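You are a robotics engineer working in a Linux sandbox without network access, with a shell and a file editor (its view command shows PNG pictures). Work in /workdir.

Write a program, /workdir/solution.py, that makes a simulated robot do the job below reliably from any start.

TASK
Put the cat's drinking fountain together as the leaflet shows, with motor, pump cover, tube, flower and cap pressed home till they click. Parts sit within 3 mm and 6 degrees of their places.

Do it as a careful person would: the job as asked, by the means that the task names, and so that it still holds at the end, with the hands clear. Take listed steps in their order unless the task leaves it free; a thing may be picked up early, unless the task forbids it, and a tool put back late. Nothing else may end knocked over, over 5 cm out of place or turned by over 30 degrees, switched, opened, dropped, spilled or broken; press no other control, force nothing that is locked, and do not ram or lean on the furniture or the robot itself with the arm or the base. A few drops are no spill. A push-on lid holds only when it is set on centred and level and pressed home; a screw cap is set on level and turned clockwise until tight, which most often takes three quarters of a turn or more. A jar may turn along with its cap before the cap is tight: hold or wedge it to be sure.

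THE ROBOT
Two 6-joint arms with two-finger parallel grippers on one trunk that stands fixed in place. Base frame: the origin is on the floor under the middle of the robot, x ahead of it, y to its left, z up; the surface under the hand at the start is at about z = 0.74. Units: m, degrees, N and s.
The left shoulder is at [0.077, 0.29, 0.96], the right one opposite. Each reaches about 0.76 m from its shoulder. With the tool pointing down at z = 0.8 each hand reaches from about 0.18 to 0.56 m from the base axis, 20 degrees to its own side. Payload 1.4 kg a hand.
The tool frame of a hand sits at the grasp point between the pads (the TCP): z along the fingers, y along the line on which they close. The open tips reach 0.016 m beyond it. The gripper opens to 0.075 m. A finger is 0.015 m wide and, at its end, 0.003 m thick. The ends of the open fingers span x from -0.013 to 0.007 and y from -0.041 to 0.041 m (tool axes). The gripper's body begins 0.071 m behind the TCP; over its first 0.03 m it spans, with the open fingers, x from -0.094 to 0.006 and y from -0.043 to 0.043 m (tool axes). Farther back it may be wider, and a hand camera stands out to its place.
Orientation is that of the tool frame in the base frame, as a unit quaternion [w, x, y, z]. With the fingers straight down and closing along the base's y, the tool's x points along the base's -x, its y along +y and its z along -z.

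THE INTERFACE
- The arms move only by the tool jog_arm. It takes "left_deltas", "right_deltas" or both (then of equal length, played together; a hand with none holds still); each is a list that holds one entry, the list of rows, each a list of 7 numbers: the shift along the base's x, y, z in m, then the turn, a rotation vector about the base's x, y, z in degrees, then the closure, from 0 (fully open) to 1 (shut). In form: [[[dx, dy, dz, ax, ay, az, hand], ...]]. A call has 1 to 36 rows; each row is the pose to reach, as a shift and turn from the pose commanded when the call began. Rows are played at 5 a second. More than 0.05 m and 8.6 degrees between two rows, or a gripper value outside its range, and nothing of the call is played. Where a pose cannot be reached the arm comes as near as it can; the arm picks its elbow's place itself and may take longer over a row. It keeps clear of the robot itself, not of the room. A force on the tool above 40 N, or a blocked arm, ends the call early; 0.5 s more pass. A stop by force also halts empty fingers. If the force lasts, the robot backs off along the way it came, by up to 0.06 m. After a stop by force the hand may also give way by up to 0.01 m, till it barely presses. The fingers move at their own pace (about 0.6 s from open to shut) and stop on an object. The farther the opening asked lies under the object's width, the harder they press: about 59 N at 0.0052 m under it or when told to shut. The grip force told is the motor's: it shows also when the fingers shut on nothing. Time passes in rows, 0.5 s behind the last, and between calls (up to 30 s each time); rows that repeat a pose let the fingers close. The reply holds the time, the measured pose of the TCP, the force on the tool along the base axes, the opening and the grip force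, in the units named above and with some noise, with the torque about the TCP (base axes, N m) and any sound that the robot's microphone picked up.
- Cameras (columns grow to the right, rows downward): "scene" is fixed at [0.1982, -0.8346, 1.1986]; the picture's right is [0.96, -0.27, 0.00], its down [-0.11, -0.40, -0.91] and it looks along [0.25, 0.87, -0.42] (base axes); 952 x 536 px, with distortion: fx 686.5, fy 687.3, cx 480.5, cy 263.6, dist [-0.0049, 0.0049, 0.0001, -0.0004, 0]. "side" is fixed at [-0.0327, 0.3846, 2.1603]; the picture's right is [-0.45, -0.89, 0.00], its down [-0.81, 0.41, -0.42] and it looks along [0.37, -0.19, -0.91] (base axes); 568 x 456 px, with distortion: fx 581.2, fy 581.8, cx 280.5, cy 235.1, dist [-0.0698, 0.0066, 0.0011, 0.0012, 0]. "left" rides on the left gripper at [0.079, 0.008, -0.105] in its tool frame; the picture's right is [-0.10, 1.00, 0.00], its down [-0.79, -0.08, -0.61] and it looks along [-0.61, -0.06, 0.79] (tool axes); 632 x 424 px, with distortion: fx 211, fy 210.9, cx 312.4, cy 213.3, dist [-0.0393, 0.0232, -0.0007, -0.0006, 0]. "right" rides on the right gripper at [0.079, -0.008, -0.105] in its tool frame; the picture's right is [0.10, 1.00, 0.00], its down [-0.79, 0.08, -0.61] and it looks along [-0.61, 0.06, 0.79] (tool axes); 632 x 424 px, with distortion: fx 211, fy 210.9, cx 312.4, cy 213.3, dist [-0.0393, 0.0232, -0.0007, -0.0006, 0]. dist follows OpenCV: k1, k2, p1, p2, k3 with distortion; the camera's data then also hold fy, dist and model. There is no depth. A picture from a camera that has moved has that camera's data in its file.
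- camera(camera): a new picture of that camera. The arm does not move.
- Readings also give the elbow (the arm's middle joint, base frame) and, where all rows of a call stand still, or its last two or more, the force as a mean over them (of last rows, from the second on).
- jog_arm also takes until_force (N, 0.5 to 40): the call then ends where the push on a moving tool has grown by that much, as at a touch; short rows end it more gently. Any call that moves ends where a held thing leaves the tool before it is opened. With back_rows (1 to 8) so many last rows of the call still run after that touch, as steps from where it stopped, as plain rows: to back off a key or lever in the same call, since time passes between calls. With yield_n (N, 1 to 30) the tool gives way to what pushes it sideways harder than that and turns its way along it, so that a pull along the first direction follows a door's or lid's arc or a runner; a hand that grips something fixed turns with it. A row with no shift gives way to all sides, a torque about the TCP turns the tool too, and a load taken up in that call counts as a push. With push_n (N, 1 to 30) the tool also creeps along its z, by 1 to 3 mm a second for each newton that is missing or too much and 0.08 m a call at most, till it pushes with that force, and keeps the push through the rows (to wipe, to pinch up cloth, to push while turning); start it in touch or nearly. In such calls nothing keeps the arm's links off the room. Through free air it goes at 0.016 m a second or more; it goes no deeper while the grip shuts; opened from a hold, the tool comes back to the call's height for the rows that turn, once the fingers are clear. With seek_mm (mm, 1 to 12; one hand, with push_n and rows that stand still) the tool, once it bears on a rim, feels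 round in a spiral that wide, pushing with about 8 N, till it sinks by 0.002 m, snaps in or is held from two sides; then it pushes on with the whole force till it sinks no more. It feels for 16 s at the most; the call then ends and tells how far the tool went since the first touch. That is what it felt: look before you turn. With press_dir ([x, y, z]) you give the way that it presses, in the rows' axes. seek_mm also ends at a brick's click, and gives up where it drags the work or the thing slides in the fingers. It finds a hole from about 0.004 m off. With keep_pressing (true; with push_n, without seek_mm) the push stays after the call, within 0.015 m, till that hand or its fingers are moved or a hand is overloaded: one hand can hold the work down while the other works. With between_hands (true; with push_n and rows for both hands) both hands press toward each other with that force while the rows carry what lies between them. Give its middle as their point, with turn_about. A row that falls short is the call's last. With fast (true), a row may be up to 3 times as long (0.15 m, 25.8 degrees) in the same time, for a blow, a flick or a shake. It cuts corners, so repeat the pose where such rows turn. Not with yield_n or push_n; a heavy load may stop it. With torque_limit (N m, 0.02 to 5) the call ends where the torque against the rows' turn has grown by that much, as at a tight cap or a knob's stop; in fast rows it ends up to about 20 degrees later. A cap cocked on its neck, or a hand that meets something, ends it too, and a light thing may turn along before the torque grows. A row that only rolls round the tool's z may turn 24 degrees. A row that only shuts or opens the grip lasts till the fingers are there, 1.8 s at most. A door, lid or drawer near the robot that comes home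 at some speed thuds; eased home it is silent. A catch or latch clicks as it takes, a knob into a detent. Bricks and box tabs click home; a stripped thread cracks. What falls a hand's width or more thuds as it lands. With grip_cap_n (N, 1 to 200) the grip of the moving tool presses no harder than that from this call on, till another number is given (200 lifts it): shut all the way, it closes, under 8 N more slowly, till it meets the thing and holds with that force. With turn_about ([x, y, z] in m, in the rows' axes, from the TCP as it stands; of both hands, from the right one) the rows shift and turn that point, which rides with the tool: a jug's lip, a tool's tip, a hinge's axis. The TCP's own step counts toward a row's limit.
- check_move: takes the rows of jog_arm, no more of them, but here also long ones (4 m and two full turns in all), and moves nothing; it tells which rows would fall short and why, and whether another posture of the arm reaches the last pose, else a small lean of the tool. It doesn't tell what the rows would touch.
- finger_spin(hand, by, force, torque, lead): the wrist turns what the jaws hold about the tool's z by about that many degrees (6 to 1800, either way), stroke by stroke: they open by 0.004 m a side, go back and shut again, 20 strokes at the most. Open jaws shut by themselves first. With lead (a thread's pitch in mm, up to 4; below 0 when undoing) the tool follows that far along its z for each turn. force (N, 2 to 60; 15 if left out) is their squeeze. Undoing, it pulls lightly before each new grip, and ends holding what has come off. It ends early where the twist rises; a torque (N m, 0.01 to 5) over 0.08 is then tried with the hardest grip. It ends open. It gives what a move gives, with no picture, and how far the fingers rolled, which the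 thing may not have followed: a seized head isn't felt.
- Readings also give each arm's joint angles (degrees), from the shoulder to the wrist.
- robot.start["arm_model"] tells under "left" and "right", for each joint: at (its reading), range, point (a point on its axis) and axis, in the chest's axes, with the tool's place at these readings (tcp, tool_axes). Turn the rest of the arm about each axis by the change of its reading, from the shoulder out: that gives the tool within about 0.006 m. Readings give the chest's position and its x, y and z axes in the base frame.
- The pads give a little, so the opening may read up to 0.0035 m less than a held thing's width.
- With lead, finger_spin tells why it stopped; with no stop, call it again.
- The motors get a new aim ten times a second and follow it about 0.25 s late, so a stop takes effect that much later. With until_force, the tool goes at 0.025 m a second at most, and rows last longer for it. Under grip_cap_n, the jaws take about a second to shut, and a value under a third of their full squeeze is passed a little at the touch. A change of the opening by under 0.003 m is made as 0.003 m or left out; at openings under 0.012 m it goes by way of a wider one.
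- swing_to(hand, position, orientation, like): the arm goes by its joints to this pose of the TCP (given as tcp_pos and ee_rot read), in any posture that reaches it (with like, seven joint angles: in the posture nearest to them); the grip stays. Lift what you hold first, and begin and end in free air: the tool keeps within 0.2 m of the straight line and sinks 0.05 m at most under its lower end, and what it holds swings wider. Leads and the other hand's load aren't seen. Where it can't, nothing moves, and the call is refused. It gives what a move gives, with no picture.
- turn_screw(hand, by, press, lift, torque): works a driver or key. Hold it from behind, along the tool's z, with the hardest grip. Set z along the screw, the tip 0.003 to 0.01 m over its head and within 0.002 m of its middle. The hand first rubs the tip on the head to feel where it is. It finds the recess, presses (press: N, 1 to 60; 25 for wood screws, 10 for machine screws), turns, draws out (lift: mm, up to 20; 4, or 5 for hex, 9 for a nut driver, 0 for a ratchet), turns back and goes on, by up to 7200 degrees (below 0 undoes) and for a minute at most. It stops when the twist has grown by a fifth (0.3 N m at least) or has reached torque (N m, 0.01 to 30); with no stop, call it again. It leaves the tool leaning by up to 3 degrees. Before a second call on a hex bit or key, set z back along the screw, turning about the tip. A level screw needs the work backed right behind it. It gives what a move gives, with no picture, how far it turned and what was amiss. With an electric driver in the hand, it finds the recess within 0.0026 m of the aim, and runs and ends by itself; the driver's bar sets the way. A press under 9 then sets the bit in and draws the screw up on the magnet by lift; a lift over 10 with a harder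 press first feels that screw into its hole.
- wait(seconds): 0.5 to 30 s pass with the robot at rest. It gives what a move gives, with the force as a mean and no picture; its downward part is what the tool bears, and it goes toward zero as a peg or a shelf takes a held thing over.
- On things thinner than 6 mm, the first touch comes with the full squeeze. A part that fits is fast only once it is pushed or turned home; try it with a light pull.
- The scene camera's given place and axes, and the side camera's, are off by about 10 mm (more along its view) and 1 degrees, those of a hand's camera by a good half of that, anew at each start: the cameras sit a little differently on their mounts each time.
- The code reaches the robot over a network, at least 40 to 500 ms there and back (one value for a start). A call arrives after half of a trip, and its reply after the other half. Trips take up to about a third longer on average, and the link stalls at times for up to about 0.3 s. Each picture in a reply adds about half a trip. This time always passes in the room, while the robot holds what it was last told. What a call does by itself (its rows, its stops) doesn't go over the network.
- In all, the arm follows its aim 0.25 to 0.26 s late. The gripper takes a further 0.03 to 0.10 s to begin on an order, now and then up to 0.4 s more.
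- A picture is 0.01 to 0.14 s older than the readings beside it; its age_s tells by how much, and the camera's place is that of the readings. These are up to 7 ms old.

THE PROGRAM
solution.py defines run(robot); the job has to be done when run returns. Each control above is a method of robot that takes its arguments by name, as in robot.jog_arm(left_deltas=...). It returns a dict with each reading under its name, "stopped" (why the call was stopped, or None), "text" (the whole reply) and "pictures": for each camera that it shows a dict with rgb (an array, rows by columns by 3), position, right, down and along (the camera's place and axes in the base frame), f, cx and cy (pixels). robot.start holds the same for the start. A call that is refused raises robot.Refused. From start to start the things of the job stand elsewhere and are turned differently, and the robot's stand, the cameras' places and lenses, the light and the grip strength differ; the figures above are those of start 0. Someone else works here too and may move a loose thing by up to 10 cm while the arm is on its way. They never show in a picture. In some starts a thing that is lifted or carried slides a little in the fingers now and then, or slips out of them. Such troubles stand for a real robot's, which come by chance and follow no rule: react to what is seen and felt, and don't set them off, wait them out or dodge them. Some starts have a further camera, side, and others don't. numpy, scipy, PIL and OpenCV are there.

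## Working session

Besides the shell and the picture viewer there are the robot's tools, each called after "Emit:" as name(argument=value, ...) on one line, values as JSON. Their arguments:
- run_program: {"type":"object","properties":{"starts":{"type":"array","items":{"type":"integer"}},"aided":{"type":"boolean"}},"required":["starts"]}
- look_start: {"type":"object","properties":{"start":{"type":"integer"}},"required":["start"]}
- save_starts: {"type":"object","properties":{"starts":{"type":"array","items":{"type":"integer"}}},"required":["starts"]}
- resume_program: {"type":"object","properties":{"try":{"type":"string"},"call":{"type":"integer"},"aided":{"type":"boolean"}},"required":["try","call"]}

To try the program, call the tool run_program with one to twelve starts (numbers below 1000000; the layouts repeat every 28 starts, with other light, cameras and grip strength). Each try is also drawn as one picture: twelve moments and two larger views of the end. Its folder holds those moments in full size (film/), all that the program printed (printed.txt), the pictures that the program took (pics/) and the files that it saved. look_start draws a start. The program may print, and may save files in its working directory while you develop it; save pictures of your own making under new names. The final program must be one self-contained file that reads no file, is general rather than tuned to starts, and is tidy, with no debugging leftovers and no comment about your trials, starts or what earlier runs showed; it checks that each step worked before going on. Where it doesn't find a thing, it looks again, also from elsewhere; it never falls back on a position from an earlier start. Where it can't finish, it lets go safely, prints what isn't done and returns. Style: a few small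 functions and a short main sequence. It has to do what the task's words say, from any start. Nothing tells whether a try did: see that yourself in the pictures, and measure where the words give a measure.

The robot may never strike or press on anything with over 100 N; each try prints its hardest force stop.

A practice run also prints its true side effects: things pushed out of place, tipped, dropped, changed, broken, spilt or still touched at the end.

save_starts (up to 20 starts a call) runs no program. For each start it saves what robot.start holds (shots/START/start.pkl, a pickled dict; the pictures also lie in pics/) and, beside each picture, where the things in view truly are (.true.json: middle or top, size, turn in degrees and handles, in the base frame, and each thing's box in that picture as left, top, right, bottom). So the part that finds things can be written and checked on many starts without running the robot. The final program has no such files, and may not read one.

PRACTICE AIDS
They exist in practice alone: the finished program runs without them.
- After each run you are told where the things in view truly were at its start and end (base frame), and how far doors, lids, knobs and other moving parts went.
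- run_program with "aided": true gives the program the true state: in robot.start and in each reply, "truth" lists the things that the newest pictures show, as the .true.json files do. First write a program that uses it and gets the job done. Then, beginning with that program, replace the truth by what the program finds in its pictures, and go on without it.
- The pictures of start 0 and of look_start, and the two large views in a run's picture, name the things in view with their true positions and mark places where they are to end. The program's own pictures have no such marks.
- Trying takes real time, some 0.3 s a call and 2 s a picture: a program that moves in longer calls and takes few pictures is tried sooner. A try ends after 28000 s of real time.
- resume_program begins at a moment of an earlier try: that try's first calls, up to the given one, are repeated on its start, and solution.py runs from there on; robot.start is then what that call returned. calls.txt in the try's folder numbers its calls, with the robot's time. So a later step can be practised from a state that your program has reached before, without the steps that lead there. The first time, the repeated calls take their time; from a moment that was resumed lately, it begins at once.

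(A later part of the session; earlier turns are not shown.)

```bash
cd /workdir; ls; wc -l src/*; ls runs | tail -20
```

```text
dev
layouts.pkl
ov.py
ov2.py
pics
runs
shots
solution.py
src
src_bak1
start0
v
  100 src/a_geometry.py
  228 src/b_parts.py
  197 src/c_view.py
  108 src/d_find.py
  179 src/e_arm.py
   58 src/f_survey.py
  102 src/g_clear.py
  147 src/h_world.py
  196 src/i_plan.py
  307 src/j_act.py
  110 src/k_main.py
 1732 total
015_start0
015_start12
015_start17
015_start19
015_start2
015_start5
015_start7
015_start9
016_start0
017_start0
018_start1
018_start12
018_start4
018_start5
019_start1
019_start12
019_start4
019_start5
020_start10
020_start3
```

```bash
cd /workdir; cat src/a_geometry* src/b_parts* src/e_arm*
```

```text
"""Put the cat's drinking fountain together, step by step as its leaflet shows.

The hand cameras find each part by colour and outline. The arms' readings are some millimetres
off, so every grasp and every insertion is aimed from pictures that show the part together with
the fingers or with its seat. Lengths are in millimetres and poses are 4 x 4 matrices.
"""
import re
from collections import namedtuple
from contextlib import suppress
from dataclasses import dataclass
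from functools import cache
from itertools import product

import cv2
import numpy as np
from numpy.linalg import inv, norm
from scipy import ndimage
from scipy.optimize import least_squares
from scipy.spatial.transform import Rotation

TABLE = 740.0


class Trouble(Exception):
    """A step did not work."""


class Blocked(Trouble):
    """A hand has met something on its way."""


class Moved(Trouble):
    """A thing is elsewhere than was planned for."""


# ---------------------------------------------------------------- poses

def shift(x=0.0, y=0.0, z=0.0):
    pose = np.eye(4)
    pose[:3, 3] = x, y, z
    return pose


def turn(axis, degrees):
    """The turn about an axis ('x', 'y' or 'z'), or one for each of many angles."""
    angle = np.radians(degrees)
    i, j = {'x': (1, 2), 'y': (2, 0), 'z': (0, 1)}[axis]
    pose = np.tile(np.eye(4), np.shape(angle) + (1, 1))
    pose[..., i, i] = pose[..., j, j] = np.cos(angle)
    pose[..., j, i], pose[..., i, j] = np.sin(angle), -np.sin(angle)
    return pose


def twist(step):
    """The pose that is shifted by step[:3] and turned by step[3:] (a rotation vector, degrees)."""
    pose = shift(*step[:3])
    pose[:3, :3] = Rotation.from_rotvec(step[3:], degrees=True).as_matrix()
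    return pose


def step_between(start, end):
    """The shift and the turn (a rotation vector, degrees) that lead from one pose to another."""
    rotation = Rotation.from_matrix(end[:3, :3] @ start[:3, :3].T)
    return np.r_[end[:3, 3] - start[:3, 3], rotation.as_rotvec(degrees=True)]


def shifted(poses, by):
    poses = np.array(poses)
    poses[..., :3, 3] += by
    return poses


def raised(poses, by):
    return shifted(poses, [0, 0, by])


def stepped(pose, step):
    """The pose after a shift and a turn about its own origin, both in the base frame."""
    result = shifted(pose, step[:3])
    result[:3, :3] = twist(step)[:3, :3] @ pose[:3, :3]
    return result


def apply(pose, points):
    return points @ np.swapaxes(pose[..., :3, :3], -1, -2) + (pose[:3, 3] if pose.ndim == 2 else pose[..., None, :3, 3])


def unit(vectors):
    return vectors / (norm(vectors, axis=-1, keepdims=True) + 1e-12)


def angle_of(y, x):
    return np.degrees(np.arctan2(y, x))


def pointing(heading, lean):
    """The tool's orientation: fingers down, leaning forward along a heading, closing level."""
    return turn('z', heading) @ turn('y', 180.0 - np.asarray(lean))


# ---------------------------------------------------------------- the parts

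# How a picture changes from inside an edge to outside it (brightness and two hues), on a rim's near and far side.
EITHER, DARKER, LIGHTER, WARMER = (0, 0, 0), (-1, 0, 0), (1, 0, 0), (-.2, 1, 1)
FOOT, TOP, RIDGE, HOLLOW = (EITHER, EITHER), (DARKER, EITHER), (DARKER, DARKER), (LIGHTER, LIGHTER)
# A solid is a ring or a square frame; a rim is an edge that shows in pictures, or a ring of so many dots.
Solid = namedtuple('Solid', 'colour inner outer low high x y square', defaults=(0, 0, False))
Rim = namedtuple('Rim', 'radius height sides x y shape dots', defaults=(0, 0, 'round', 0))


@dataclass(frozen=True, eq=False)
class Kind:
    name: str
    solids: list
    rims: list
    width: float = 0        # across the place where it is gripped
    grip: float = 0         # how far over its foot the fingertips stay
    mouth: float = 0        # height of its foot over the table when it meets its seat
    home: float = 0         # the same when it is home
    drop: float = 0         # how far over that it is let go, where the fingers have no room
    seats: tuple = ((0, 0),)
    tight: bool = False     # whether it takes a firm push
    clicks: tuple = ()      # if it clicks home: the height of a face on which fingertips can press, and their opening
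    turns: tuple = (0,)     # turns about the upright that colour alone does not tell apart

    @property
    def radius(self):
        return max(solid.outer for solid in self.solids)

    @property
    def height(self):
        return max(solid.high for solid in self.solids)

    @property
    def square(self):
        return self.solids[0].square


CORNERS = ((38, 38), (-38, 38), (-38, -38), (38, -38))
BASIN = Kind(
    'basin',
    [Solid('teal', 75.8, 79.5, 0, 69.5, square=True), Solid('teal', 0, 79.5, 0, 8, square=True),
     Solid('teal', 20.6, 24.5, 7, 14.3), Solid('teal', 14.9, 17.9, 7, 16.3, 50), Solid('teal', 0, 2.9, 7, 48, -50)],
    [Rim(79.5, 1.9, FOOT, shape='square'), Rim(77.42, 68.51, (LIGHTER, WARMER), shape='bead'),
     Rim(21.42, 12.76, HOLLOW), Rim(24.4, 14.62, RIDGE), Rim(24.43, 7.99, HOLLOW), Rim(19.96, 8.51, RIDGE),
     Rim(14.7, 16.7, HOLLOW, 50), Rim(17.91, 16.66, RIDGE, 50), Rim(17.21, 7.44, HOLLOW, 50), Rim(14.55, 8.11, RIDGE, 50),
     Rim(2.38, 49.41, RIDGE, -50)],
    width=4, grip=50, turns=(0, 90, 180, 270))
MOTOR = Kind(
    'motor', [Solid('black', 6.9, 19.78, 0, 24), Solid('black', 6.9, 16.5, 23, 30)],
    [Rim(19.53, .38, HOLLOW), Rim(19.83, 23.53, (EITHER, LIGHTER)), Rim(16.4, 28.96, (DARKER, LIGHTER)), Rim(6.83, 29.16, HOLLOW)],
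    width=40, grip=12, mouth=14.5, home=8, clicks=(29.5, 20))
ROTOR = Kind(
    'rotor', [Solid('pale', 0, 11.34, 16.5, 29), Solid('black', 0, 6.04, 0, 17)],
    [Rim(6.02, .23, HOLLOW), Rim(11.48, 18.04, RIDGE), Rim(11.5, 28.74, RIDGE, shape='blades')],
    width=23, grip=20, mouth=38, home=20.5, turns=(0, 15, 30))
COVER = Kind(
    'pump cover', [Solid('grey', 0, 19.87, 0, 22), Solid('grey', 3.2, 5.85, 21, 34)],
    [Rim(19.88, -.06, FOOT), Rim(19.8, 21.37, TOP), Rim(5.88, 22.05, HOLLOW), Rim(5.85, 32.96, TOP), Rim(3.15, 34.11, HOLLOW)],
    width=40, grip=8, mouth=49.5, home=32, clicks=(22, 22))
SLEEVE = Kind(
    'sleeve', [Solid('blue', 20.6, 27.92, 0, 32)],
    [Rim(28.01, .31, FOOT), Rim(27.82, 31.69, TOP), Rim(20.59, 31.92, HOLLOW)],
    width=56, grip=17, mouth=54, home=14.8)
TUBE = Kind(
    'tube', [Solid('pale', 6.3, 9.01, 2, 76), Solid('white', 6.3, 14, 0, 3)],
    [Rim(13.93, .7, RIDGE), Rim(14.07, 2.87, RIDGE), Rim(8.88, 75.14, TOP), Rim(6.06, 76.16, HOLLOW), Rim(7.2, 0, FOOT)],
    width=18, grip=50, mouth=66, home=54, clicks=(76, 12.5))
CARTRIDGE = Kind(
    'cartridge', [Solid('beige', 0, 13.95, 0, 42)],
    [Rim(13.94, 1.09, FOOT), Rim(13.67, 41.09, TOP)],
    width=28, grip=32, mouth=16.3, home=8, seats=((50, 0),), tight=True)
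FLOAT = Kind(
    'float', [Solid('red', 3.6, 12.77, 0, 18)],
    [Rim(12.77, .02, FOOT), Rim(12.78, 17.52, TOP), Rim(3.5, 17.83, HOLLOW)],
    width=26, grip=8, mouth=48, home=8, drop=25, seats=((-50, 0),))
HOLDER = Kind(
    'filter holder',
    [Solid('pale', 70.5, 75.4, 0, 18, square=True), Solid('white', 75, 80, 10.5, 13, square=True),
     Solid('white', 0, 75, 0, 3, square=True), Solid('white', 10, 14, 2, 26.6)]
    + [Solid('white', 21.6, 24.5, 2, 7, x, y) for x, y in CORNERS],
    [Rim(80.21, 13.2, FOOT, shape='square'), Rim(75.54, 18.34, RIDGE, shape='square'), Rim(70.6, 18.35, HOLLOW, shape='square'),
     Rim(9.9, 26.56, HOLLOW), Rim(13.93, 26.19, TOP), Rim(13.67, 2.47, HOLLOW)]
    + [rim._replace(x=x, y=y) for x, y in CORNERS
       for rim in (Rim(21.61, 7.43, HOLLOW), Rim(24.64, 7.37, RIDGE), Rim(14.99, 2.64, HOLLOW, dots=8))],
    width=28, grip=10, mouth=130, home=59)
FILTER = Kind(
    'filter', [Solid('white', 0, 17.8, 0, 16.7), Solid('green', 17.8, 20.6, 0, 16.6)],
    [Rim(20.55, .73, FOOT), Rim(20.52, 16.56, TOP), Rim(17.8, 16.46, RIDGE)],
    width=42, grip=7, mouth=66.5, home=62, seats=CORNERS)
DISH = Kind(
    'dish',
    [Solid('grey', 78, 80, 0, 21, square=True), Solid('grey', 0, 80, 0, 17.7, square=True),
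     Solid('grey', 10, 13.97, 17, 35)],
    [Rim(79.86, 20.43, FOOT, shape='square'), Rim(79.84, .01, FOOT, shape='square'), Rim(10.02, 35.22, HOLLOW), Rim(13.94, 34.58, TOP),
     Rim(50.14, 17.35, HOLLOW, dots=16), Rim(62.17, 17.33, HOLLOW, dots=24)],
    width=28, grip=21, mouth=121, home=72.7)
FLOWER = Kind(
    'flower', [Solid('white', 0, 26.5, 15, 18.6), Solid('white', 0, 13.24, 0, 16), Solid('white', 0, 5.35, 18, 26.7)],
    [Rim(27.98, 18.29, FOOT, shape='petals'), Rim(5.51, 26.4, TOP), Rim(5.42, 18.85, HOLLOW)],
    width=11, grip=20, mouth=130, home=117.6, clicks=(18.6, 17), turns=(0, 15, 30))
CAP = Kind(
    'cap', [Solid('yellow', 0, 10.75, 0, 15.5)],
    [Rim(10.71, .19, FOOT), Rim(10.68, 15.37, TOP)],
    width=22, grip=4.5, mouth=144, home=136, clicks=(15.5, 4))
STEPS = [MOTOR, ROTOR, COVER, SLEEVE, TUBE, CARTRIDGE, FLOAT, HOLDER] + [FILTER] * 4 + [DISH, FLOWER, CAP]


@dataclass(eq=False)
class Thing:
    kind: Kind
    pose: np.ndarray        # of the middle of its foot, z along its axis
    failed: tuple = ()      # the arms and the tool's orientations with which it could not be taken
    misses: int = 0         # how many pictures in a row should have shown it and did not

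    @property
    def middle(self):
        return apply(self.pose, np.array([0, 0, self.kind.height / 2]))

    @property
    def lying(self):
        return abs(self.pose[2, 2]) < .6

    def edges(self, eye):
        """Its edges, in its own frame, for an eye there: points, directions along and outward, sides."""
        pieces = ([rim_points(rim, eye) for rim in self.kind.rims]
                  + [flank_points(solid, eye) for solid in self.kind.solids])
        points, along, outward, sides = map(np.concatenate, zip(*pieces))
        return points, along, outward, sides * (self.pose[2, 2] > .6)


def spread(solid, flat):
    """How far points (x, y) lie from a solid's axis, in its own sense: round or square."""
    x, y = flat[..., 0] - solid.x, flat[..., 1] - solid.y
    return np.maximum(abs(x), abs(y)) if solid.square else np.hypot(x, y)


def outside(solid, points):
    """How far points (in the thing's frame) lie outside a solid, taken without its hole."""
    return np.maximum(spread(solid, points) - solid.outer, abs(points[..., 2] - (solid.low + solid.high) / 2)
                      - (solid.high - solid.low) / 2)


def resting(kind, lying=False):
    """The pose of a part that rests on the table with its middle over the origin."""
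    if not lying:
        return shift(z=TABLE)
    corners = np.array([(side * solid.outer, 0, z - kind.height / 2) for solid in kind.solids
                        for z in (solid.low, solid.high) for side in (-1, 1)])
    tips = turn('y', np.arange(65, 116))
    depths = apply(tips, corners)[..., 2].min(1)
    return shift(z=TABLE - depths.max()) @ tips[depths.argmax()] @ shift(z=-kind.height / 2)


def hits(solid, points, eye, slack):
    """Which lines of sight from the points to the eye pass through the solid, shrunk by slack."""
    way = eye - points
    way = np.where(abs(way) < 1e-6, 1e-6, way)
    reach = solid.outer - slack
    a = ([solid.x - reach, solid.y - reach, solid.low + slack] - points) / way
    b = ([solid.x + reach, solid.y + reach, solid.high - slack] - points) / way
    first, last = np.maximum(np.minimum(a, b).max(1), 0), np.minimum(np.maximum(a, b).min(1), 1)
    nearest = (([solid.x, solid.y] - points[:, :2]) * way[:, :2]).sum(1) / (way[:, :2] ** 2).sum(1)
    at_first, at_last, at_nearest = (spread(solid, points + way * t[:, None])
                                     for t in (first, last, np.clip(nearest, first, last)))
    inside_hole = np.maximum(at_first, at_last) < solid.inner + slack if solid.inner else False
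    return (last > first) & (solid.square | (at_nearest < reach)) & ~np.asarray(inside_hole)


def rim_points(rim, eye):
    """Points along a rim with their outward directions."""
    radius, spacing = rim.radius, 2.5
    if rim.shape in ('square', 'bead'):
        along = np.arange(10 - radius, radius - 9, spacing)
        outward, sides = np.tile([1.0, 0, 0], (len(along), 1)), 4
        points = np.c_[np.full(len(along), radius), along, 0 * along]
    elif rim.shape == 'petals':
        arc = np.radians(np.arange(-40, 41, 16))
        outward, sides = np.c_[np.cos(arc), np.sin(arc), 0 * arc], 8
        points = 10 * outward + [radius - 10, 0, 0]
    elif rim.shape == 'blades':
        along, face = np.tile([5.5, 7, 8.5, 10], 2), np.repeat([1.0, -1], 4)
        outward, sides = np.c_[0 * face, face, 0 * face], 8
        points = np.c_[along, .7 * face, 0 * face]
    elif rim.dots:
        arc = np.radians(np.arange(0, 360 * (norm(eye) < 260), 60))
        outward, sides = np.c_[np.cos(arc), np.sin(arc), 0 * arc], rim.dots
        points = (2 if rim.dots > 8 else 1.4) * outward + [radius, 0, 0]
    else:
        outward, sides = np.array([[1.0, 0, 0]]), max(12, int(2 * np.pi * radius / spacing))
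        points = radius * outward
    turns = turn('z', np.arange(sides) * 360 / sides)
    points = apply(turns, points).reshape(-1, 3) + [rim.x, rim.y, rim.height]
    outward = apply(turns, outward).reshape(-1, 3)
    along = np.cross([0, 0, 1], outward)
    if rim.shape == 'bead':
        upward = unit(np.cross(along, eye - points))
        points = points + 1.8 * upward * np.sign(upward[:, 2:])
    near = (outward * (eye - points)).sum(1, keepdims=True) > 0
    return points, along, outward, np.where(near, *rim.sides)


def flank_points(solid, eye):
    """Points along the two lines where a round solid's wall turns away from the eye."""
    toward = eye[:2] - [solid.x, solid.y]
    heights = np.arange(solid.low + 2.5, solid.high - 1, 1.8)
    if solid.square or norm(toward) < 1.2 * solid.outer or len(heights) < 4:
        heights = heights[:0]
    spread_by = np.arccos(min(1, solid.outer / (norm(toward) + 1e-9)))
    arc = np.repeat(np.arctan2(toward[1], toward[0]) + np.array([spread_by, -spread_by]), len(heights))
    outward = np.c_[np.cos(arc), np.sin(arc), 0 * arc]
    points = solid.outer * outward + np.c_[solid.x + 0 * arc, solid.y + 0 * arc, np.tile(heights, 2)]
    return points, 0 * points + [0, 0, 1], outward, 0 * points


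def hidden(points, eye, things, owner=None):
    """Which points the things hide from the eye."""
    behind = np.zeros(len(points), bool)
    rays = unit(points - eye)
    for thing in things:
        near = norm(np.cross(rays, thing.middle - eye), axis=1) < 1.5 * thing.kind.radius + thing.kind.height / 2
        if near.any():
            frame = inv(thing.pose)
            for solid in thing.kind.solids:
                behind[near] |= hits(solid, apply(frame, points[near]), apply(frame, eye), .6 if thing is owner else -.5)
    return behind




# ---------------------------------------------------------------- the arms

UPPER_ARM, FOREARM, ELBOW_BEND, WRIST, HAND = 264.0, 252.2, 13.77, 74.0, (44.0, 0.0, 166.3)
JOINT_RANGES = np.array([(-145, 170), (-85, 115), (ELBOW_BEND + 8, 172), (-85, 85), (5, 175), (-115, 115)])
WIDEST = 75.0
PAD, TIP = 11.0, 16.0       # how far beyond the TCP the fingers take a part, and where they end
# How far an arm's readings may be off: each joint's (degrees), then the place of its base (mm).
ARM_DOUBT = np.array([.5, .6, 1.5, 2, 1.5, 2.5, 12, 4, 5])


def pose_in(reply, hand):
    pose = shift(*1000 * np.array(reply[hand + '_tcp_pos']))
    pose[:3, :3] = Rotation.from_quat(np.roll(reply[hand + '_ee_rot'], -1)).as_matrix()
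    return pose


class Arm:
    """One arm. Its poses are true ones: what the pictures show of its readings' error is allowed for."""

    def __init__(self, robot, hand):
        self.robot, self.hand, self.side = robot, hand, 1 if hand == 'left' else -1
        self.base = np.array([60.0, 300 * self.side, 960])
        self.reply, self.opening, self.post = robot.start, WIDEST, None
        self.error, self.error_spread = np.zeros(9), np.diag(ARM_DOUBT ** 2)
        self.mount, self.mount_share = None, -1
        self.lag = np.zeros(3)              # how far the tool has fallen behind its commands since it last moved freely
        self.clicks = 0                     # how many parts were heard to click home, less those that popped out again
        self.held = self.grip = None        # the thing in its fingers, and that thing's pose in the tool's frame

    def joints(self, poses):
        wrist = apply(poses, -np.array([HAND]))[..., 0, :] - self.base
        swing = angle_of(wrist[..., 1], wrist[..., 0])
        rest = turn('z', -swing) @ poses
        pitch = angle_of(rest[..., 0, 2], rest[..., 2, 2]) % 360
        rest = turn('y', -pitch) @ rest
        out = norm(wrist[..., :2], axis=-1) - 20 - WRIST * np.sin(np.radians(pitch))
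        up = wrist[..., 2] - WRIST * np.cos(np.radians(pitch))
        bend = np.arccos(np.clip((out ** 2 + up ** 2 - UPPER_ARM ** 2 - FOREARM ** 2) / (2 * UPPER_ARM * FOREARM), -1, 1))
        shoulder = angle_of(out, up) - angle_of(FOREARM * np.sin(bend), UPPER_ARM + FOREARM * np.cos(bend))
        elbow = np.degrees(bend) + ELBOW_BEND
        return np.stack([-self.side * swing, shoulder, elbow, pitch - shoulder - elbow,
                         90 - self.side * angle_of(-rest[..., 1, 2], rest[..., 2, 2]),
                         -self.side * angle_of(-rest[..., 0, 1], rest[..., 0, 0])], -1)

    def tool_at(self, joints):
        swing, shoulder, elbow, pitch, sway, roll = np.moveaxis(joints, -1, 0)
        return (shift(*self.base) @ turn('z', -self.side * swing) @ shift(x=20) @ turn('y', shoulder) @ shift(z=UPPER_ARM)
                @ turn('y', elbow - ELBOW_BEND) @ shift(z=FOREARM) @ turn('y', pitch + ELBOW_BEND) @ shift(z=WRIST)
                @ turn('x', self.side * (90 - sway)) @ turn('z', -self.side * roll) @ shift(*HAND))

    def truly(self, reading, error=None):
        return self.pose_for(self.joints(reading), error)

    def pose_for(self, joints, error=None):
        """The tool's true pose at these joint readings."""
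        error = self.error if error is None else error
        return shifted(self.tool_at(joints + error[:6]), error[6:])

    def joints_for(self, poses):
        """The joint readings at which the tool truly has these poses."""
        return self.joints(shifted(poses, -self.error[6:])) - self.error[:6]

    def leeway(self, poses):
        """How many degrees the joints stay from their limits, and the elbow from being straight."""
        joints = self.joints_for(poses)
        joints[..., 2] += min(0, self.error[2])
        return np.minimum(joints - JOINT_RANGES[:, 0], JOINT_RANGES[:, 1] - joints).min(-1)

    def distance(self, points):
        return norm((points - self.base - self.error[6:])[..., :2], axis=-1)

    def heading(self, point):
        return angle_of(point[1] - self.base[1], point[0] - self.base[0])

    def within_reach(self, poses):
        """The poses, drawn in where they are too far out, and with no joint past its end."""
        inward = unit((self.base - poses[..., :3, 3]) * [1, 1, 0])
        options = self.joints_for(np.array([shifted(poses, by * inward) for by in range(0, 120, 3)]))
        bent = options[..., 2:3] + min(0, self.error[2]) > JOINT_RANGES[2, 0]
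        return self.pose_for(np.clip(np.take_along_axis(options, bent.argmax(0)[None], 0)[0], *JOINT_RANGES.T))

    def error_effect(self, reading):
        """How each of the nine errors shifts and turns the tool."""
        tool = self.truly(reading)
        return np.transpose([step_between(tool, self.truly(reading, self.error + .01 * way)) / .01 for way in np.eye(9)])

    def doubt(self, reading):
        """How far the tool may be from where it is taken to be, along and about its own axes."""
        effect = np.kron(np.eye(2), reading[:3, :3].T) @ self.error_effect(reading)
        return np.sqrt(np.diag(effect @ self.error_spread @ effect.T)) + np.repeat([1.3, .2], 3)

    def learn(self, reading, seen):
        """Takes in that a picture showed the tool at one pose while it read another."""
        effect = self.error_effect(reading)
        self.error_spread += np.diag([.03] * 3 + [.08] * 3 + [.7] * 3) ** 2
        noise = np.diag([1, 1, 1, .3, .3, .3]) ** 2
        gain = self.error_spread @ effect.T @ inv(effect @ self.error_spread @ effect.T + noise)
        self.error = self.error + gain @ step_between(self.truly(reading), seen)
        self.error[6:] += step_between(self.truly(reading), seen)[:3]
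        self.error_spread -= gain @ effect @ self.error_spread

    @property
    def reading(self):
        return pose_in(self.reply, self.hand)

    @property
    def tool(self):
        return self.truly(self.reading)

    @property
    def width(self):
        return 1000 * self.reply[self.hand + '_width']

    @property
    def push(self):
        """With how many newtons the tool presses down."""
        return self.reply.get(self.hand + '_mean force', self.reply[self.hand + '_ft_force'])[2]

    @property
    def holds(self):
        return self.held is not None and self.width > 3

    def listen(self, reply):
        heard = ' '.join(re.findall('heard:.*', reply['text']))
        self.clicks += len(re.findall('snap|click', heard)) - heard.count('pop')
        return reply

    def view(self):
        picture = self.listen(self.robot.camera(camera=self.hand))['pictures'][self.hand]
        if self.mount_share < .9 and self.opening == WIDEST:
            self.mount, self.mount_share = max((self.mount, self.mount_share), true_mount(picture, self.reading, self.width),
                                               key=lambda entry: entry[1])
        view = View(picture, self.tool, self.mount, self.width)
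        view.arm, view.reading = self, self.reading
        return view

    def move(self, poses, pace=30.0, rest=2, **options):
        """Moves through the poses with at most pace mm a row, and rests there."""
        rows = [self.reading]
        for pose in poses:
            start, step = rows[-1], step_between(rows[-1], self.tool_at(self.joints_for(pose)))
            count = int(max(norm(step[:3]) / pace, norm(step[3:]) / 7)) + 1
            rows += [stepped(start, step * k / count) for k in range(1, count + 1)]
        rows += rows[-1:] * rest
        for first in range(0, len(rows) - 1, 36):
            deltas = [[*(step_between(rows[first], row) / [1000, 1000, 1000, 1, 1, 1]).tolist(), 1 - self.opening / WIDEST]
                      for row in rows[first + 1:first + 37]]
            self.reply = self.listen(self.robot.jog_arm(**{self.hand + '_deltas': [deltas]}, **options))
            if self.reply['stopped']:
                self.lag = np.zeros(3)
                raise Trouble(f'the {self.hand} arm was stopped')
        self.lag = self.lag + (rows[-1] - self.reading)[:3, 3]

    def nudge(self, step, pace=10.0):
        self.move([stepped(self.tool, np.r_[step, 0, 0, 0][:6])], pace)

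    def rise(self, by):
        self.move([self.within_reach(raised(self.tool, by))], 8)

    def off(self, pose):
        """How far the tool is from a pose; height and turns count less."""
        return norm(step_between(self.tool, pose) * [1, 1, .4, .4, .4, .4])

    def steer(self, pose, within=1.5):
        """Goes to a pose in free air, and makes up for how far the soft joints fall short."""
        for _ in range(5):
            if self.off(pose) < within:
                return
            self.nudge(step_between(self.tool, pose) * [1, 1, 1, .8, .8, .8])
            if self.push > 14 or norm(self.lag[:2]) > 11:
                raise Blocked(f'the {self.hand} hand met something')
        if self.off(pose) > within + 3:
            raise Trouble(f'the {self.hand} hand does not get there')

    def set_fingers(self, opening, **options):
        self.opening = float(np.clip(opening, 0, WIDEST))
        self.move([], rest=6, **options)
```

```bash
cd /workdir; cat src/c_view* src/d_find* src/f_survey*
```

```text
# ---------------------------------------------------------------- pictures

# The two edges of a finger that its camera sees against the room (tool axes, y from the pad).
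FINGER_OUTER = np.array([(5.6, 2.4, 15.8), (5.7, 5.4, -.3), (5.8, 7.4, -11.6), (5.9, 12.9, -25.1),
                         (5.9, 18.7, -38.8), (5.9, 22.3, -47.7)])
FINGER_INNER = np.array([(6, .3, 16), (-5, 0, 15.7), (-13.2, .1, 7.1), (-18.5, .1, .8), (-31.3, 1, -13),
                         (-41.1, 1.6, -24)])
FINGER_ROOT = np.array([(7, 0, -68), (7, 23, -53), (7, 23, -68), (-94, 0, -68), (-94, 8, -68)])
PALM = np.array([(x, y, z) for x in (8, -90) for y in (-50, 50) for z in (-64, -110)])
TONES = np.float32([(1 / 3, .82, .47), (1 / 3, 0, -.94), (1 / 3, -.82, .47)])     # to brightness and two hues


def both_fingers(points, opening):
    points = points + [0, opening / 2, 0]
    return [points, points * [1, -1, 1]]


@dataclass(eq=False)
class Fingers:
    pose: np.ndarray
    opening: float

    def edges(self, eye):
        pieces = []
        for line, outward in ((FINGER_OUTER, 1), (FINGER_INNER, -1)):
            for points, sign in zip(both_fingers(line, self.opening), (outward, -outward)):
                along = np.diff(points, axis=0)
                pieces += [(points[:-1] + share * along, unit(along), 0 * along + [0, sign, 0], 0 * along + LIGHTER)
                           for share in (.1, .3, .5, .7, .9)]
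        return map(np.concatenate, zip(*pieces))


def sample(image, pixels, how=cv2.INTER_LINEAR):
    """An image's values at pixels (an array of rows of them)."""
    pixels = np.clip(pixels, -9, 9999).astype(np.float32)
    if not pixels.size:
        return np.zeros(pixels.shape[:2] + image.shape[2:], image.dtype)
    return cv2.remap(image, pixels, None, how, borderMode=cv2.BORDER_REPLICATE)


def contrast(before, after, side):
    """How strong the edges between two samples are; nothing where they change the wrong way."""
    change = after - before
    return np.sqrt(np.einsum('...i,...i', change, change)) * (np.einsum('...i,...i', change, np.float32(side)) >= 0)


def outline_mask(shape, pixel_sets):
    mask = np.zeros(shape[:2], np.uint8)
    for pixels in pixel_sets:
        cv2.fillConvexPoly(mask, cv2.convexHull(np.round(np.clip(pixels, -9999, 9999)).astype(np.int32)), 1)
    return mask


class View:
    """A hand camera's picture, with the best guess of where the tool truly was."""

    def __init__(self, picture, tool, mount, opening=None):
        self.tool, self.mount = tool, mount
        self.focal = np.array([picture['f'], picture.get('fy', picture['f'])])
        self.centre = np.array([picture['cx'], picture['cy']])
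        self.lens = np.array(picture.get('dist', [0] * 5), float)
        self.rgb = np.asarray(picture['rgb'], np.float32)
        self.smooth = cv2.GaussianBlur(self.rgb @ TONES / self.rgb.mean(), (0, 0), .6)
        covers = [] if opening is None else both_fingers(np.r_[FINGER_OUTER, FINGER_INNER, FINGER_ROOT], opening) + [PALM]
        mask = outline_mask(self.rgb.shape, [self.project(apply(tool, points)) for points in covers])
        mask[[0, -1]] = mask[:, [0, -1]] = 1
        self.clear = 1 - cv2.dilate(mask, np.ones((5, 5), np.uint8))

    @property
    def eye(self):
        return apply(self.tool, self.mount[:3, 3])

    def project(self, points):
        points = apply(inv(self.tool @ self.mount), points)
        depth = np.maximum(points[..., 2], .3 * np.hypot(points[..., 0], points[..., 1]) + 1e-6)
        x, y = points[..., 0] / depth, points[..., 1] / depth
        k1, k2, p1, p2, k3 = self.lens
        r = x * x + y * y
        stretch = 1 + r * (k1 + r * (k2 + r * k3))
        bent = [x * stretch + 2 * p1 * x * y + p2 * (r + 2 * x * x), y * stretch + 2 * p2 * x * y + p1 * (r + 2 * y * y)]
        return np.stack(bent, -1) * self.focal + self.centre

    def shows(self, points):
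        return sample(self.clear, self.project(points)[None], cv2.INTER_NEAREST)[0] > 0

    def find_edges(self, pixels, normals, side, reach):
        """How far along their normals the picture's edges lie from the pixels, and how sure each is."""
        steps = np.arange(-reach - 1, reach + 1.1, .5)
        lines = pixels[:, None] + normals[:, None] * steps[:, None]
        beside = (normals[:, ::-1] * [1, -1])[:, None]
        profile = sum(sample(self.smooth, lines + k * beside, cv2.INTER_CUBIC) for k in (-1, 0, 1)) / 3
        strength = contrast(profile[:, :-2], profile[:, 2:], side[:, None])
        low, middle, high, steps = strength[:, :-2], strength[:, 1:-1], strength[:, 2:], steps[2:-2]
        score = (middle >= np.maximum(low, high)) * np.minimum(middle, .15) * np.exp(-(steps / reach) ** 2)
        best = np.arange(len(pixels)), score.argmax(1)
        low, middle, high = low[best], middle[best], high[best]
        offset = steps[best[1]] + np.clip(.25 * (low - high) / np.minimum(low - 2 * middle + high, -1e-9), -.25, .25)
        return offset, np.clip((middle - .012) / .05, 0, 1) * (score[best] > 0)


# ---------------------------------------------------------------- fitting outlines to a picture

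# Things that move as one: the frame of their freedom, and how far they may be off in it (mm, degrees).
Body = namedtuple('Body', 'things frame doubt')
Edges = namedtuple('Edges', 'points normals side weight')
Match = namedtuple('Match', 'count share')


def visible_edges(view, thing, scene):
    points, along, outward, side = thing.edges(apply(inv(thing.pose), view.eye))
    keep = view.shows(apply(thing.pose, points))
    keep[keep] = ~hidden(apply(thing.pose, points[keep]), view.eye, scene, thing)
    at, ahead, outside = view.project(apply(thing.pose, np.array([points, points + .1 * along, points + .1 * outward])))
    normals = unit(ahead - at)[:, ::-1] * [1, -1]
    normals *= np.where(((outside - at) * normals).sum(1) < 0, -1, 1)[:, None]
    return Edges(points[keep], normals[keep], side[keep], np.minimum(6 * norm(ahead - at, axis=1), 1.5)[keep])


def gather(edges, things):
    """The edges of several things as one set, in the base frame."""
    placed = [edges[thing]._replace(points=apply(thing.pose, edges[thing].points)) for thing in things]
    return Edges(*map(np.concatenate, zip(*placed)))


def best_shift(view, edges, frame, doubt):
    """The shift in a frame, within two and a half times the doubt, that lays the edges best on the picture's."""
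    points, normals, side, _ = (values[::len(edges.points) // 160 + 1] for values in edges)
    if len(points) < 8 or max(doubt) < 1.5:
        return np.zeros(3)
    spacing = max(1.2 if min(doubt) < 1.5 else 2.0, max(doubt) / 16)
    counts = [int(2.5 * value / spacing) * (value >= 1.5) for value in doubt]
    shifts = spacing * np.stack(np.meshgrid(*[np.arange(-n, n + 1) for n in counts]), -1).reshape(-1, 3)
    pixels = view.project(points + (shifts @ frame[:3, :3].T)[:, None])
    across, along = (np.minimum(contrast(sample(view.smooth, pixels - 1.5 * way), sample(view.smooth, pixels + 1.5 * way), sign), .3)
                     for way, sign in ((normals, side), (normals[:, ::-1] * [1, -1], EITHER)))
    score = (across - .7 * along).mean(1) - .001 * ((shifts / np.maximum(doubt, 1.5)) ** 2).sum(1)
    return shifts[score.argmax()]


def fit(view, bodies, scene, tool_doubt=(0,) * 6, search=True):
    """Moves the bodies and the view's tool till the outlines lie on the picture's edges.

    Tells for each thing how many of its edge points should show, and which share of them does.
    """
    things = list(dict.fromkeys(thing for body in bodies for thing in body.things))
    bodies = [Body(things, view.tool, tool_doubt)] + bodies
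    doubt = np.maximum([body.doubt for body in bodies], 1e-3)
    moved = np.zeros(doubt.shape)

    def move(index, step):
        moved[index] += step
        frame = bodies[index].frame
        motion = frame @ twist(step) @ inv(frame)
        if index == 0:
            view.tool = inv(motion) @ view.tool
        else:
            for thing in bodies[index].things:
                thing.pose = motion @ thing.pose

    edges = {thing: visible_edges(view, thing, scene) for thing in things}
    if search:
        for index, body in enumerate(bodies):
            move(index, np.r_[best_shift(view, gather(edges, body.things), body.frame, doubt[index, :3]), 0, 0, 0])
        edges = {thing: visible_edges(view, thing, scene) for thing in things}
    owner = np.repeat(np.arange(len(things)), [len(edges[thing].side) for thing in things])
    if len(owner) == 0:
        return dict.fromkeys(things, Match(0, 0))
    members = [np.isin(owner, [things.index(thing) for thing in body.things])[:, None] for body in bodies]
    for reach in (4, 3, 2, 1.5, 1.5):
        points, normals, side, worth = gather(edges, things)
        pixels = view.project(points)
        offset, sure = view.find_edges(pixels, normals, side, reach)
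        slope = ((view.project(points + .01 * np.eye(3)[:, None]) - pixels) * normals).sum(-1).T / .01
        effect = np.hstack([member * np.c_[slope @ body.frame[:3, :3],
                                           np.radians(np.cross(points - body.frame[:3, 3], slope) @ body.frame[:3, :3])]
                            for member, body in zip(members, bodies)])
        steps, firmness = np.zeros(doubt.size), doubt.ravel() ** -2
        for _ in range(3):
            weight = worth * sure / (1 + ((offset - effect @ steps) * 3 / reach) ** 2)
            steps = np.linalg.solve(effect.T * weight @ effect + np.diag(firmness),
                                    effect.T @ (weight * offset) - firmness * moved.ravel())
        for index, step in enumerate(steps.reshape(-1, 6)):
            move(index, step)
    met = sure * (abs(offset) < .8)
    return {thing: Match((owner == k).sum(), met[owner == k].sum() / max(1, (owner == k).sum()))
            for k, thing in enumerate(things)}


def true_mount(picture, tool, opening):
    """Where a camera sits on its gripper, from where it shows the fingers."""
    camera = shift(*1000 * np.array(picture['position']))
    camera[:3, :3] = Rotation.from_matrix(np.transpose([picture[key] for key in ('right', 'down', 'along')])).as_matrix()
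    view, fingers = View(picture, tool, inv(tool) @ camera), Fingers(tool, opening)
    match = fit(view, [Body([fingers], camera, (5.5, 5.5, 5.5, .5, .5, .5))], [])[fingers]
    return inv(fingers.pose) @ camera, match.share


# ---------------------------------------------------------------- finding parts by colour

# Warmth, tint and brightness (logarithms, against the table's wood): from, to.
COLOURS = {
    'wood': ((-.1, .09), (-.035, .035), (-.8, .4)),
    'teal': ((-.7, -.36), (-.18, -.02), (-.9, .5)),
    'blue': ((-1.1, -.46), (.07, .3), (-1.3, .2)),
    'red': ((-.02, .6), (.2, .8), (-1.6, 0)),
    'yellow': ((.1, .8), (-.7, -.18), (-.6, .7)),
    'green': ((-.4, .03), (-.7, -.09), (-1.1, .3)),
    'beige': ((-.23, -.12), (-.03, .02), (-.1, .6)),
    'white': ((-.42, -.22), (0, .09), (.05, 1)),
    'grey': ((-.44, -.27), (.02, .1), (-.42, .22)),
    'pale': ((-.42, -.2), (0, .09), (-.5, 1)),
    'black': ((-.46, -.15), (-.01, .11), (-1.8, -.45))}
CELL = 4.0
GRID = np.stack(np.meshgrid(np.arange(120, 930, CELL), np.arange(-780, 780, CELL), [TABLE], indexing='ij'), -1)[:, :, 0]

Sighting = namedtuple('Sighting', 'thing view quality')


def shades(view):
    """The picture in warmth, tint and brightness against the table's wood."""
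    red, green, blue = np.log(cv2.GaussianBlur(view.rgb, (0, 0), .7) + 8).transpose(2, 0, 1)
    image = np.dstack([(red - blue) / 2, (red + blue) / 2 - green, green])
    points = GRID[::3, 45:-45:3].reshape(-1, 3)
    values = sample(image, view.project(points)[None])[0]
    wood = view.shows(points) & (values[:, 0] > .26) & (values[:, 2] > 3.9)
    return image - np.median(values[wood], 0) if wood.any() else image


def likeness(image, colour):
    excess = [np.maximum(low - channel, channel - high) / soft
              for channel, (low, high), soft in zip(cv2.split(image), COLOURS[colour], (.05, .03, .2))]
    return np.clip(1 - np.maximum.reduce(excess), 0, 1)


def plan_view(view, image, level):
    """The image laid out over the grid at a level, and where it is seen well."""
    points = (GRID + [0, 0, level - TABLE]).astype(np.float32)
    near = norm(points - view.eye, axis=-1) < 580
    pixels = np.zeros(near.shape + (2,), np.float32)
    pixels[near] = view.project(points[near])
    return sample(image, pixels), sample(view.clear, pixels, cv2.INTER_NEAREST)


def bare_wood(view, image):
    values, seen = plan_view(view, image, TABLE)
    return likeness(values, 'wood') * seen


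def stencils(kind, pose, level):
    """Averaging masks for a level cut through a resting part: its face, a band round that, the table round it."""
    count = int((1.42 * kind.radius + kind.height / 2 + 12) / CELL)
    steps = CELL * np.arange(-count, count + 1)
    points = apply(inv(pose), np.stack(np.meshgrid(steps, steps, [level], indexing='ij'), -1)[:, :, 0])
    face = kind.solids[0]
    away = outside(face, points)
    hole = (spread(face, points) < face.inner) & (pose[2, 2] > .6) & (not face.square)
    return [np.float32(mask / mask.sum()) for mask in ((away < 0) & ~hole, (away >= 0) & (away < 4), (away > 4) & (away < 12))]


def candidates(view, image, wood, kind, lying):
    """Poses where the picture has a patch of the part's colour, shape and size on the wood, best first."""
    face, rest = kind.solids[0], resting(kind, lying)
    level = Thing(kind, rest).middle[2] if lying else TABLE + face.high - (6 if kind is ROTOR else 1.5)
    values, seen = plan_view(view, image, level)
    colour, green = (likeness(values, name) * seen for name in (face.colour, 'green'))
    if kind is BASIN:
        colour *= likeness(plan_view(view, image, TABLE + 2)[0], face.colour)
    poses = turn('z', np.arange(0, 180, 12) if lying else np.arange(0, 90, 7.5) if kind.square else [0]) @ rest
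    masks = [stencils(kind, pose, level) for pose in poses]
    scores = np.array([cv2.filter2D(colour, -1, inside - around, borderType=cv2.BORDER_CONSTANT)
                       for inside, _, around in masks])
    best, found = scores.max(0), []
    for i, j in np.argwhere((best > .25) & (best == cv2.dilate(best, np.ones((9, 9))))):
        k = scores[:, i, j].argmax()
        _, band, around = masks[k]
        score = best[i, j] * min(1, (cv2.getRectSubPix(wood, around.shape, (float(j), float(i))) * around).sum() / .4)
        if kind is FILTER:
            score *= min(1, (cv2.getRectSubPix(green, band.shape, (float(j), float(i))) * band).sum() / .25)
        if score > .25:
            found.append((shift(*GRID[i, j, :2]) @ poses[k], score))
    return sorted(found, key=lambda entry: -entry[1])[:1 + len(kind.seats)]


def on_table(thing, doubt, lift=.2, tilt=.1, spin=4):
    """A thing's freedom where it rests on the table."""
    return Body([thing], shift(*thing.middle), (doubt, doubt, lift, tilt, tilt, spin))


def sightings(view, sought):
    """All places where the picture may show the sought parts (kind, lying), each fitted and rated."""
    image, found = shades(view), []
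    wood = bare_wood(view, image)
    for kind, lying in sought:
        for pose, score in candidates(view, image, wood, kind, lying):
            middle = Thing(kind, pose).middle
            for angle in (0, 180) if lying else kind.turns:
                thing = Thing(kind, shift(*middle) @ turn('z', angle) @ shift(*-middle) @ pose)
                for _ in range(2 * kind.square):
                    fit(view, [on_table(thing, 8, 1.4, 1, 8)], [thing])
                match = fit(view, [on_table(thing, 6 if lying else 3, 5, 2, 8)], [thing], search=False)[thing]
                if match.count > 15:
                    found.append(Sighting(thing, view, score * match.share ** 2))
    return found


# ---------------------------------------------------------------- surveying the table

def spot_of(sighting, error):
    """Where a sighted thing's middle lies in the plane, if the arm's readings have this error."""
    thing, view = sighting.thing, sighting.view
    tool = view.arm.truly(view.reading, error)
    eye, middle = apply(tool @ inv(view.tool), np.array([view.eye, thing.middle]))
    height = Thing(thing.kind, resting(thing.kind, thing.lying)).middle[2]
    return (eye + (middle - eye) * (height - eye[2]) / (middle[2] - eye[2]))[:2]


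def agree(one, other, within):
    axis = 2 if one.lying else 0
    turned_alike = one.pose[:3, axis] @ other.pose[:3, axis] > .9 or not (one.lying or one.kind is BASIN)
    return one.kind is other.kind and one.lying == other.lying and turned_alike and norm(one.middle - other.middle) < within


def choose(found, wanted, within=14, taken=(), least=.1):
    """The wanted kinds' most likely things, each as its best sightings from the different views."""
    groups = []
    for seed in found:
        alike = sorted((other for other in found if agree(seed.thing, other.thing, within)), key=lambda other: other.quality)
        groups.append(sorted({other.view: other for other in alike}.values(), key=lambda other: -other.quality))
    wanted, taken, chosen = list(wanted), list(taken), []
    for group in sorted(groups, key=lambda group: -sum(sighting.quality ** 2 for sighting in group)):
        thing = group[0].thing
        free = all(norm((thing.middle - other.middle)[:2]) > .9 * (thing.kind.radius + other.kind.radius) for other in taken)
        if thing.kind in wanted and free and sum(sighting.quality ** 2 for sighting in group) > least:
            wanted.remove(thing.kind)
            taken.append(thing)
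            chosen.append(group)
    return chosen


def calibrate(arms, views):
    """Finds the arms' errors roughly, as those that put each part in one place from all views."""
    marks = (SLEEVE, FLOAT, CARTRIDGE, CAP, FLOWER, MOTOR, COVER, HOLDER, DISH)
    found = [sighting for view in views for sighting in sightings(view, [(kind, False) for kind in marks])]
    groups = choose([sighting for sighting in found if sighting.quality > .3], marks, within=70)

    def misfit(values):
        errors = dict(zip(arms, values.reshape(2, 9) * ARM_DOUBT))
        spots = [np.array([spot_of(sighting, errors[sighting.view.arm]) for sighting in group]) for group in groups]
        drift = [step_between(view.reading, view.arm.truly(view.reading, errors[view.arm]))[:3] for view in views]
        return np.concatenate([(spot - spot.mean(0)).ravel() / 2.5 for spot in spots] + [values, np.ravel(drift) / 12])

    values = least_squares(misfit, np.zeros(18), loss='soft_l1', max_nfev=12).x
    for arm, error in zip(arms, values.reshape(2, 9) * ARM_DOUBT):
        arm.error, arm.error_spread = error, np.diag(ARM_DOUBT / 3) ** 2


def settled(sighting):
    """The pose of a sighted thing, put exactly to rest on the table."""
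    thing = sighting.thing
    axis = thing.pose[:3, 2 if thing.lying else 0]
    spot = spot_of(sighting, sighting.view.arm.error)
    return shift(*spot) @ turn('z', angle_of(axis[1], axis[0])) @ resting(thing.kind, thing.lying)
```

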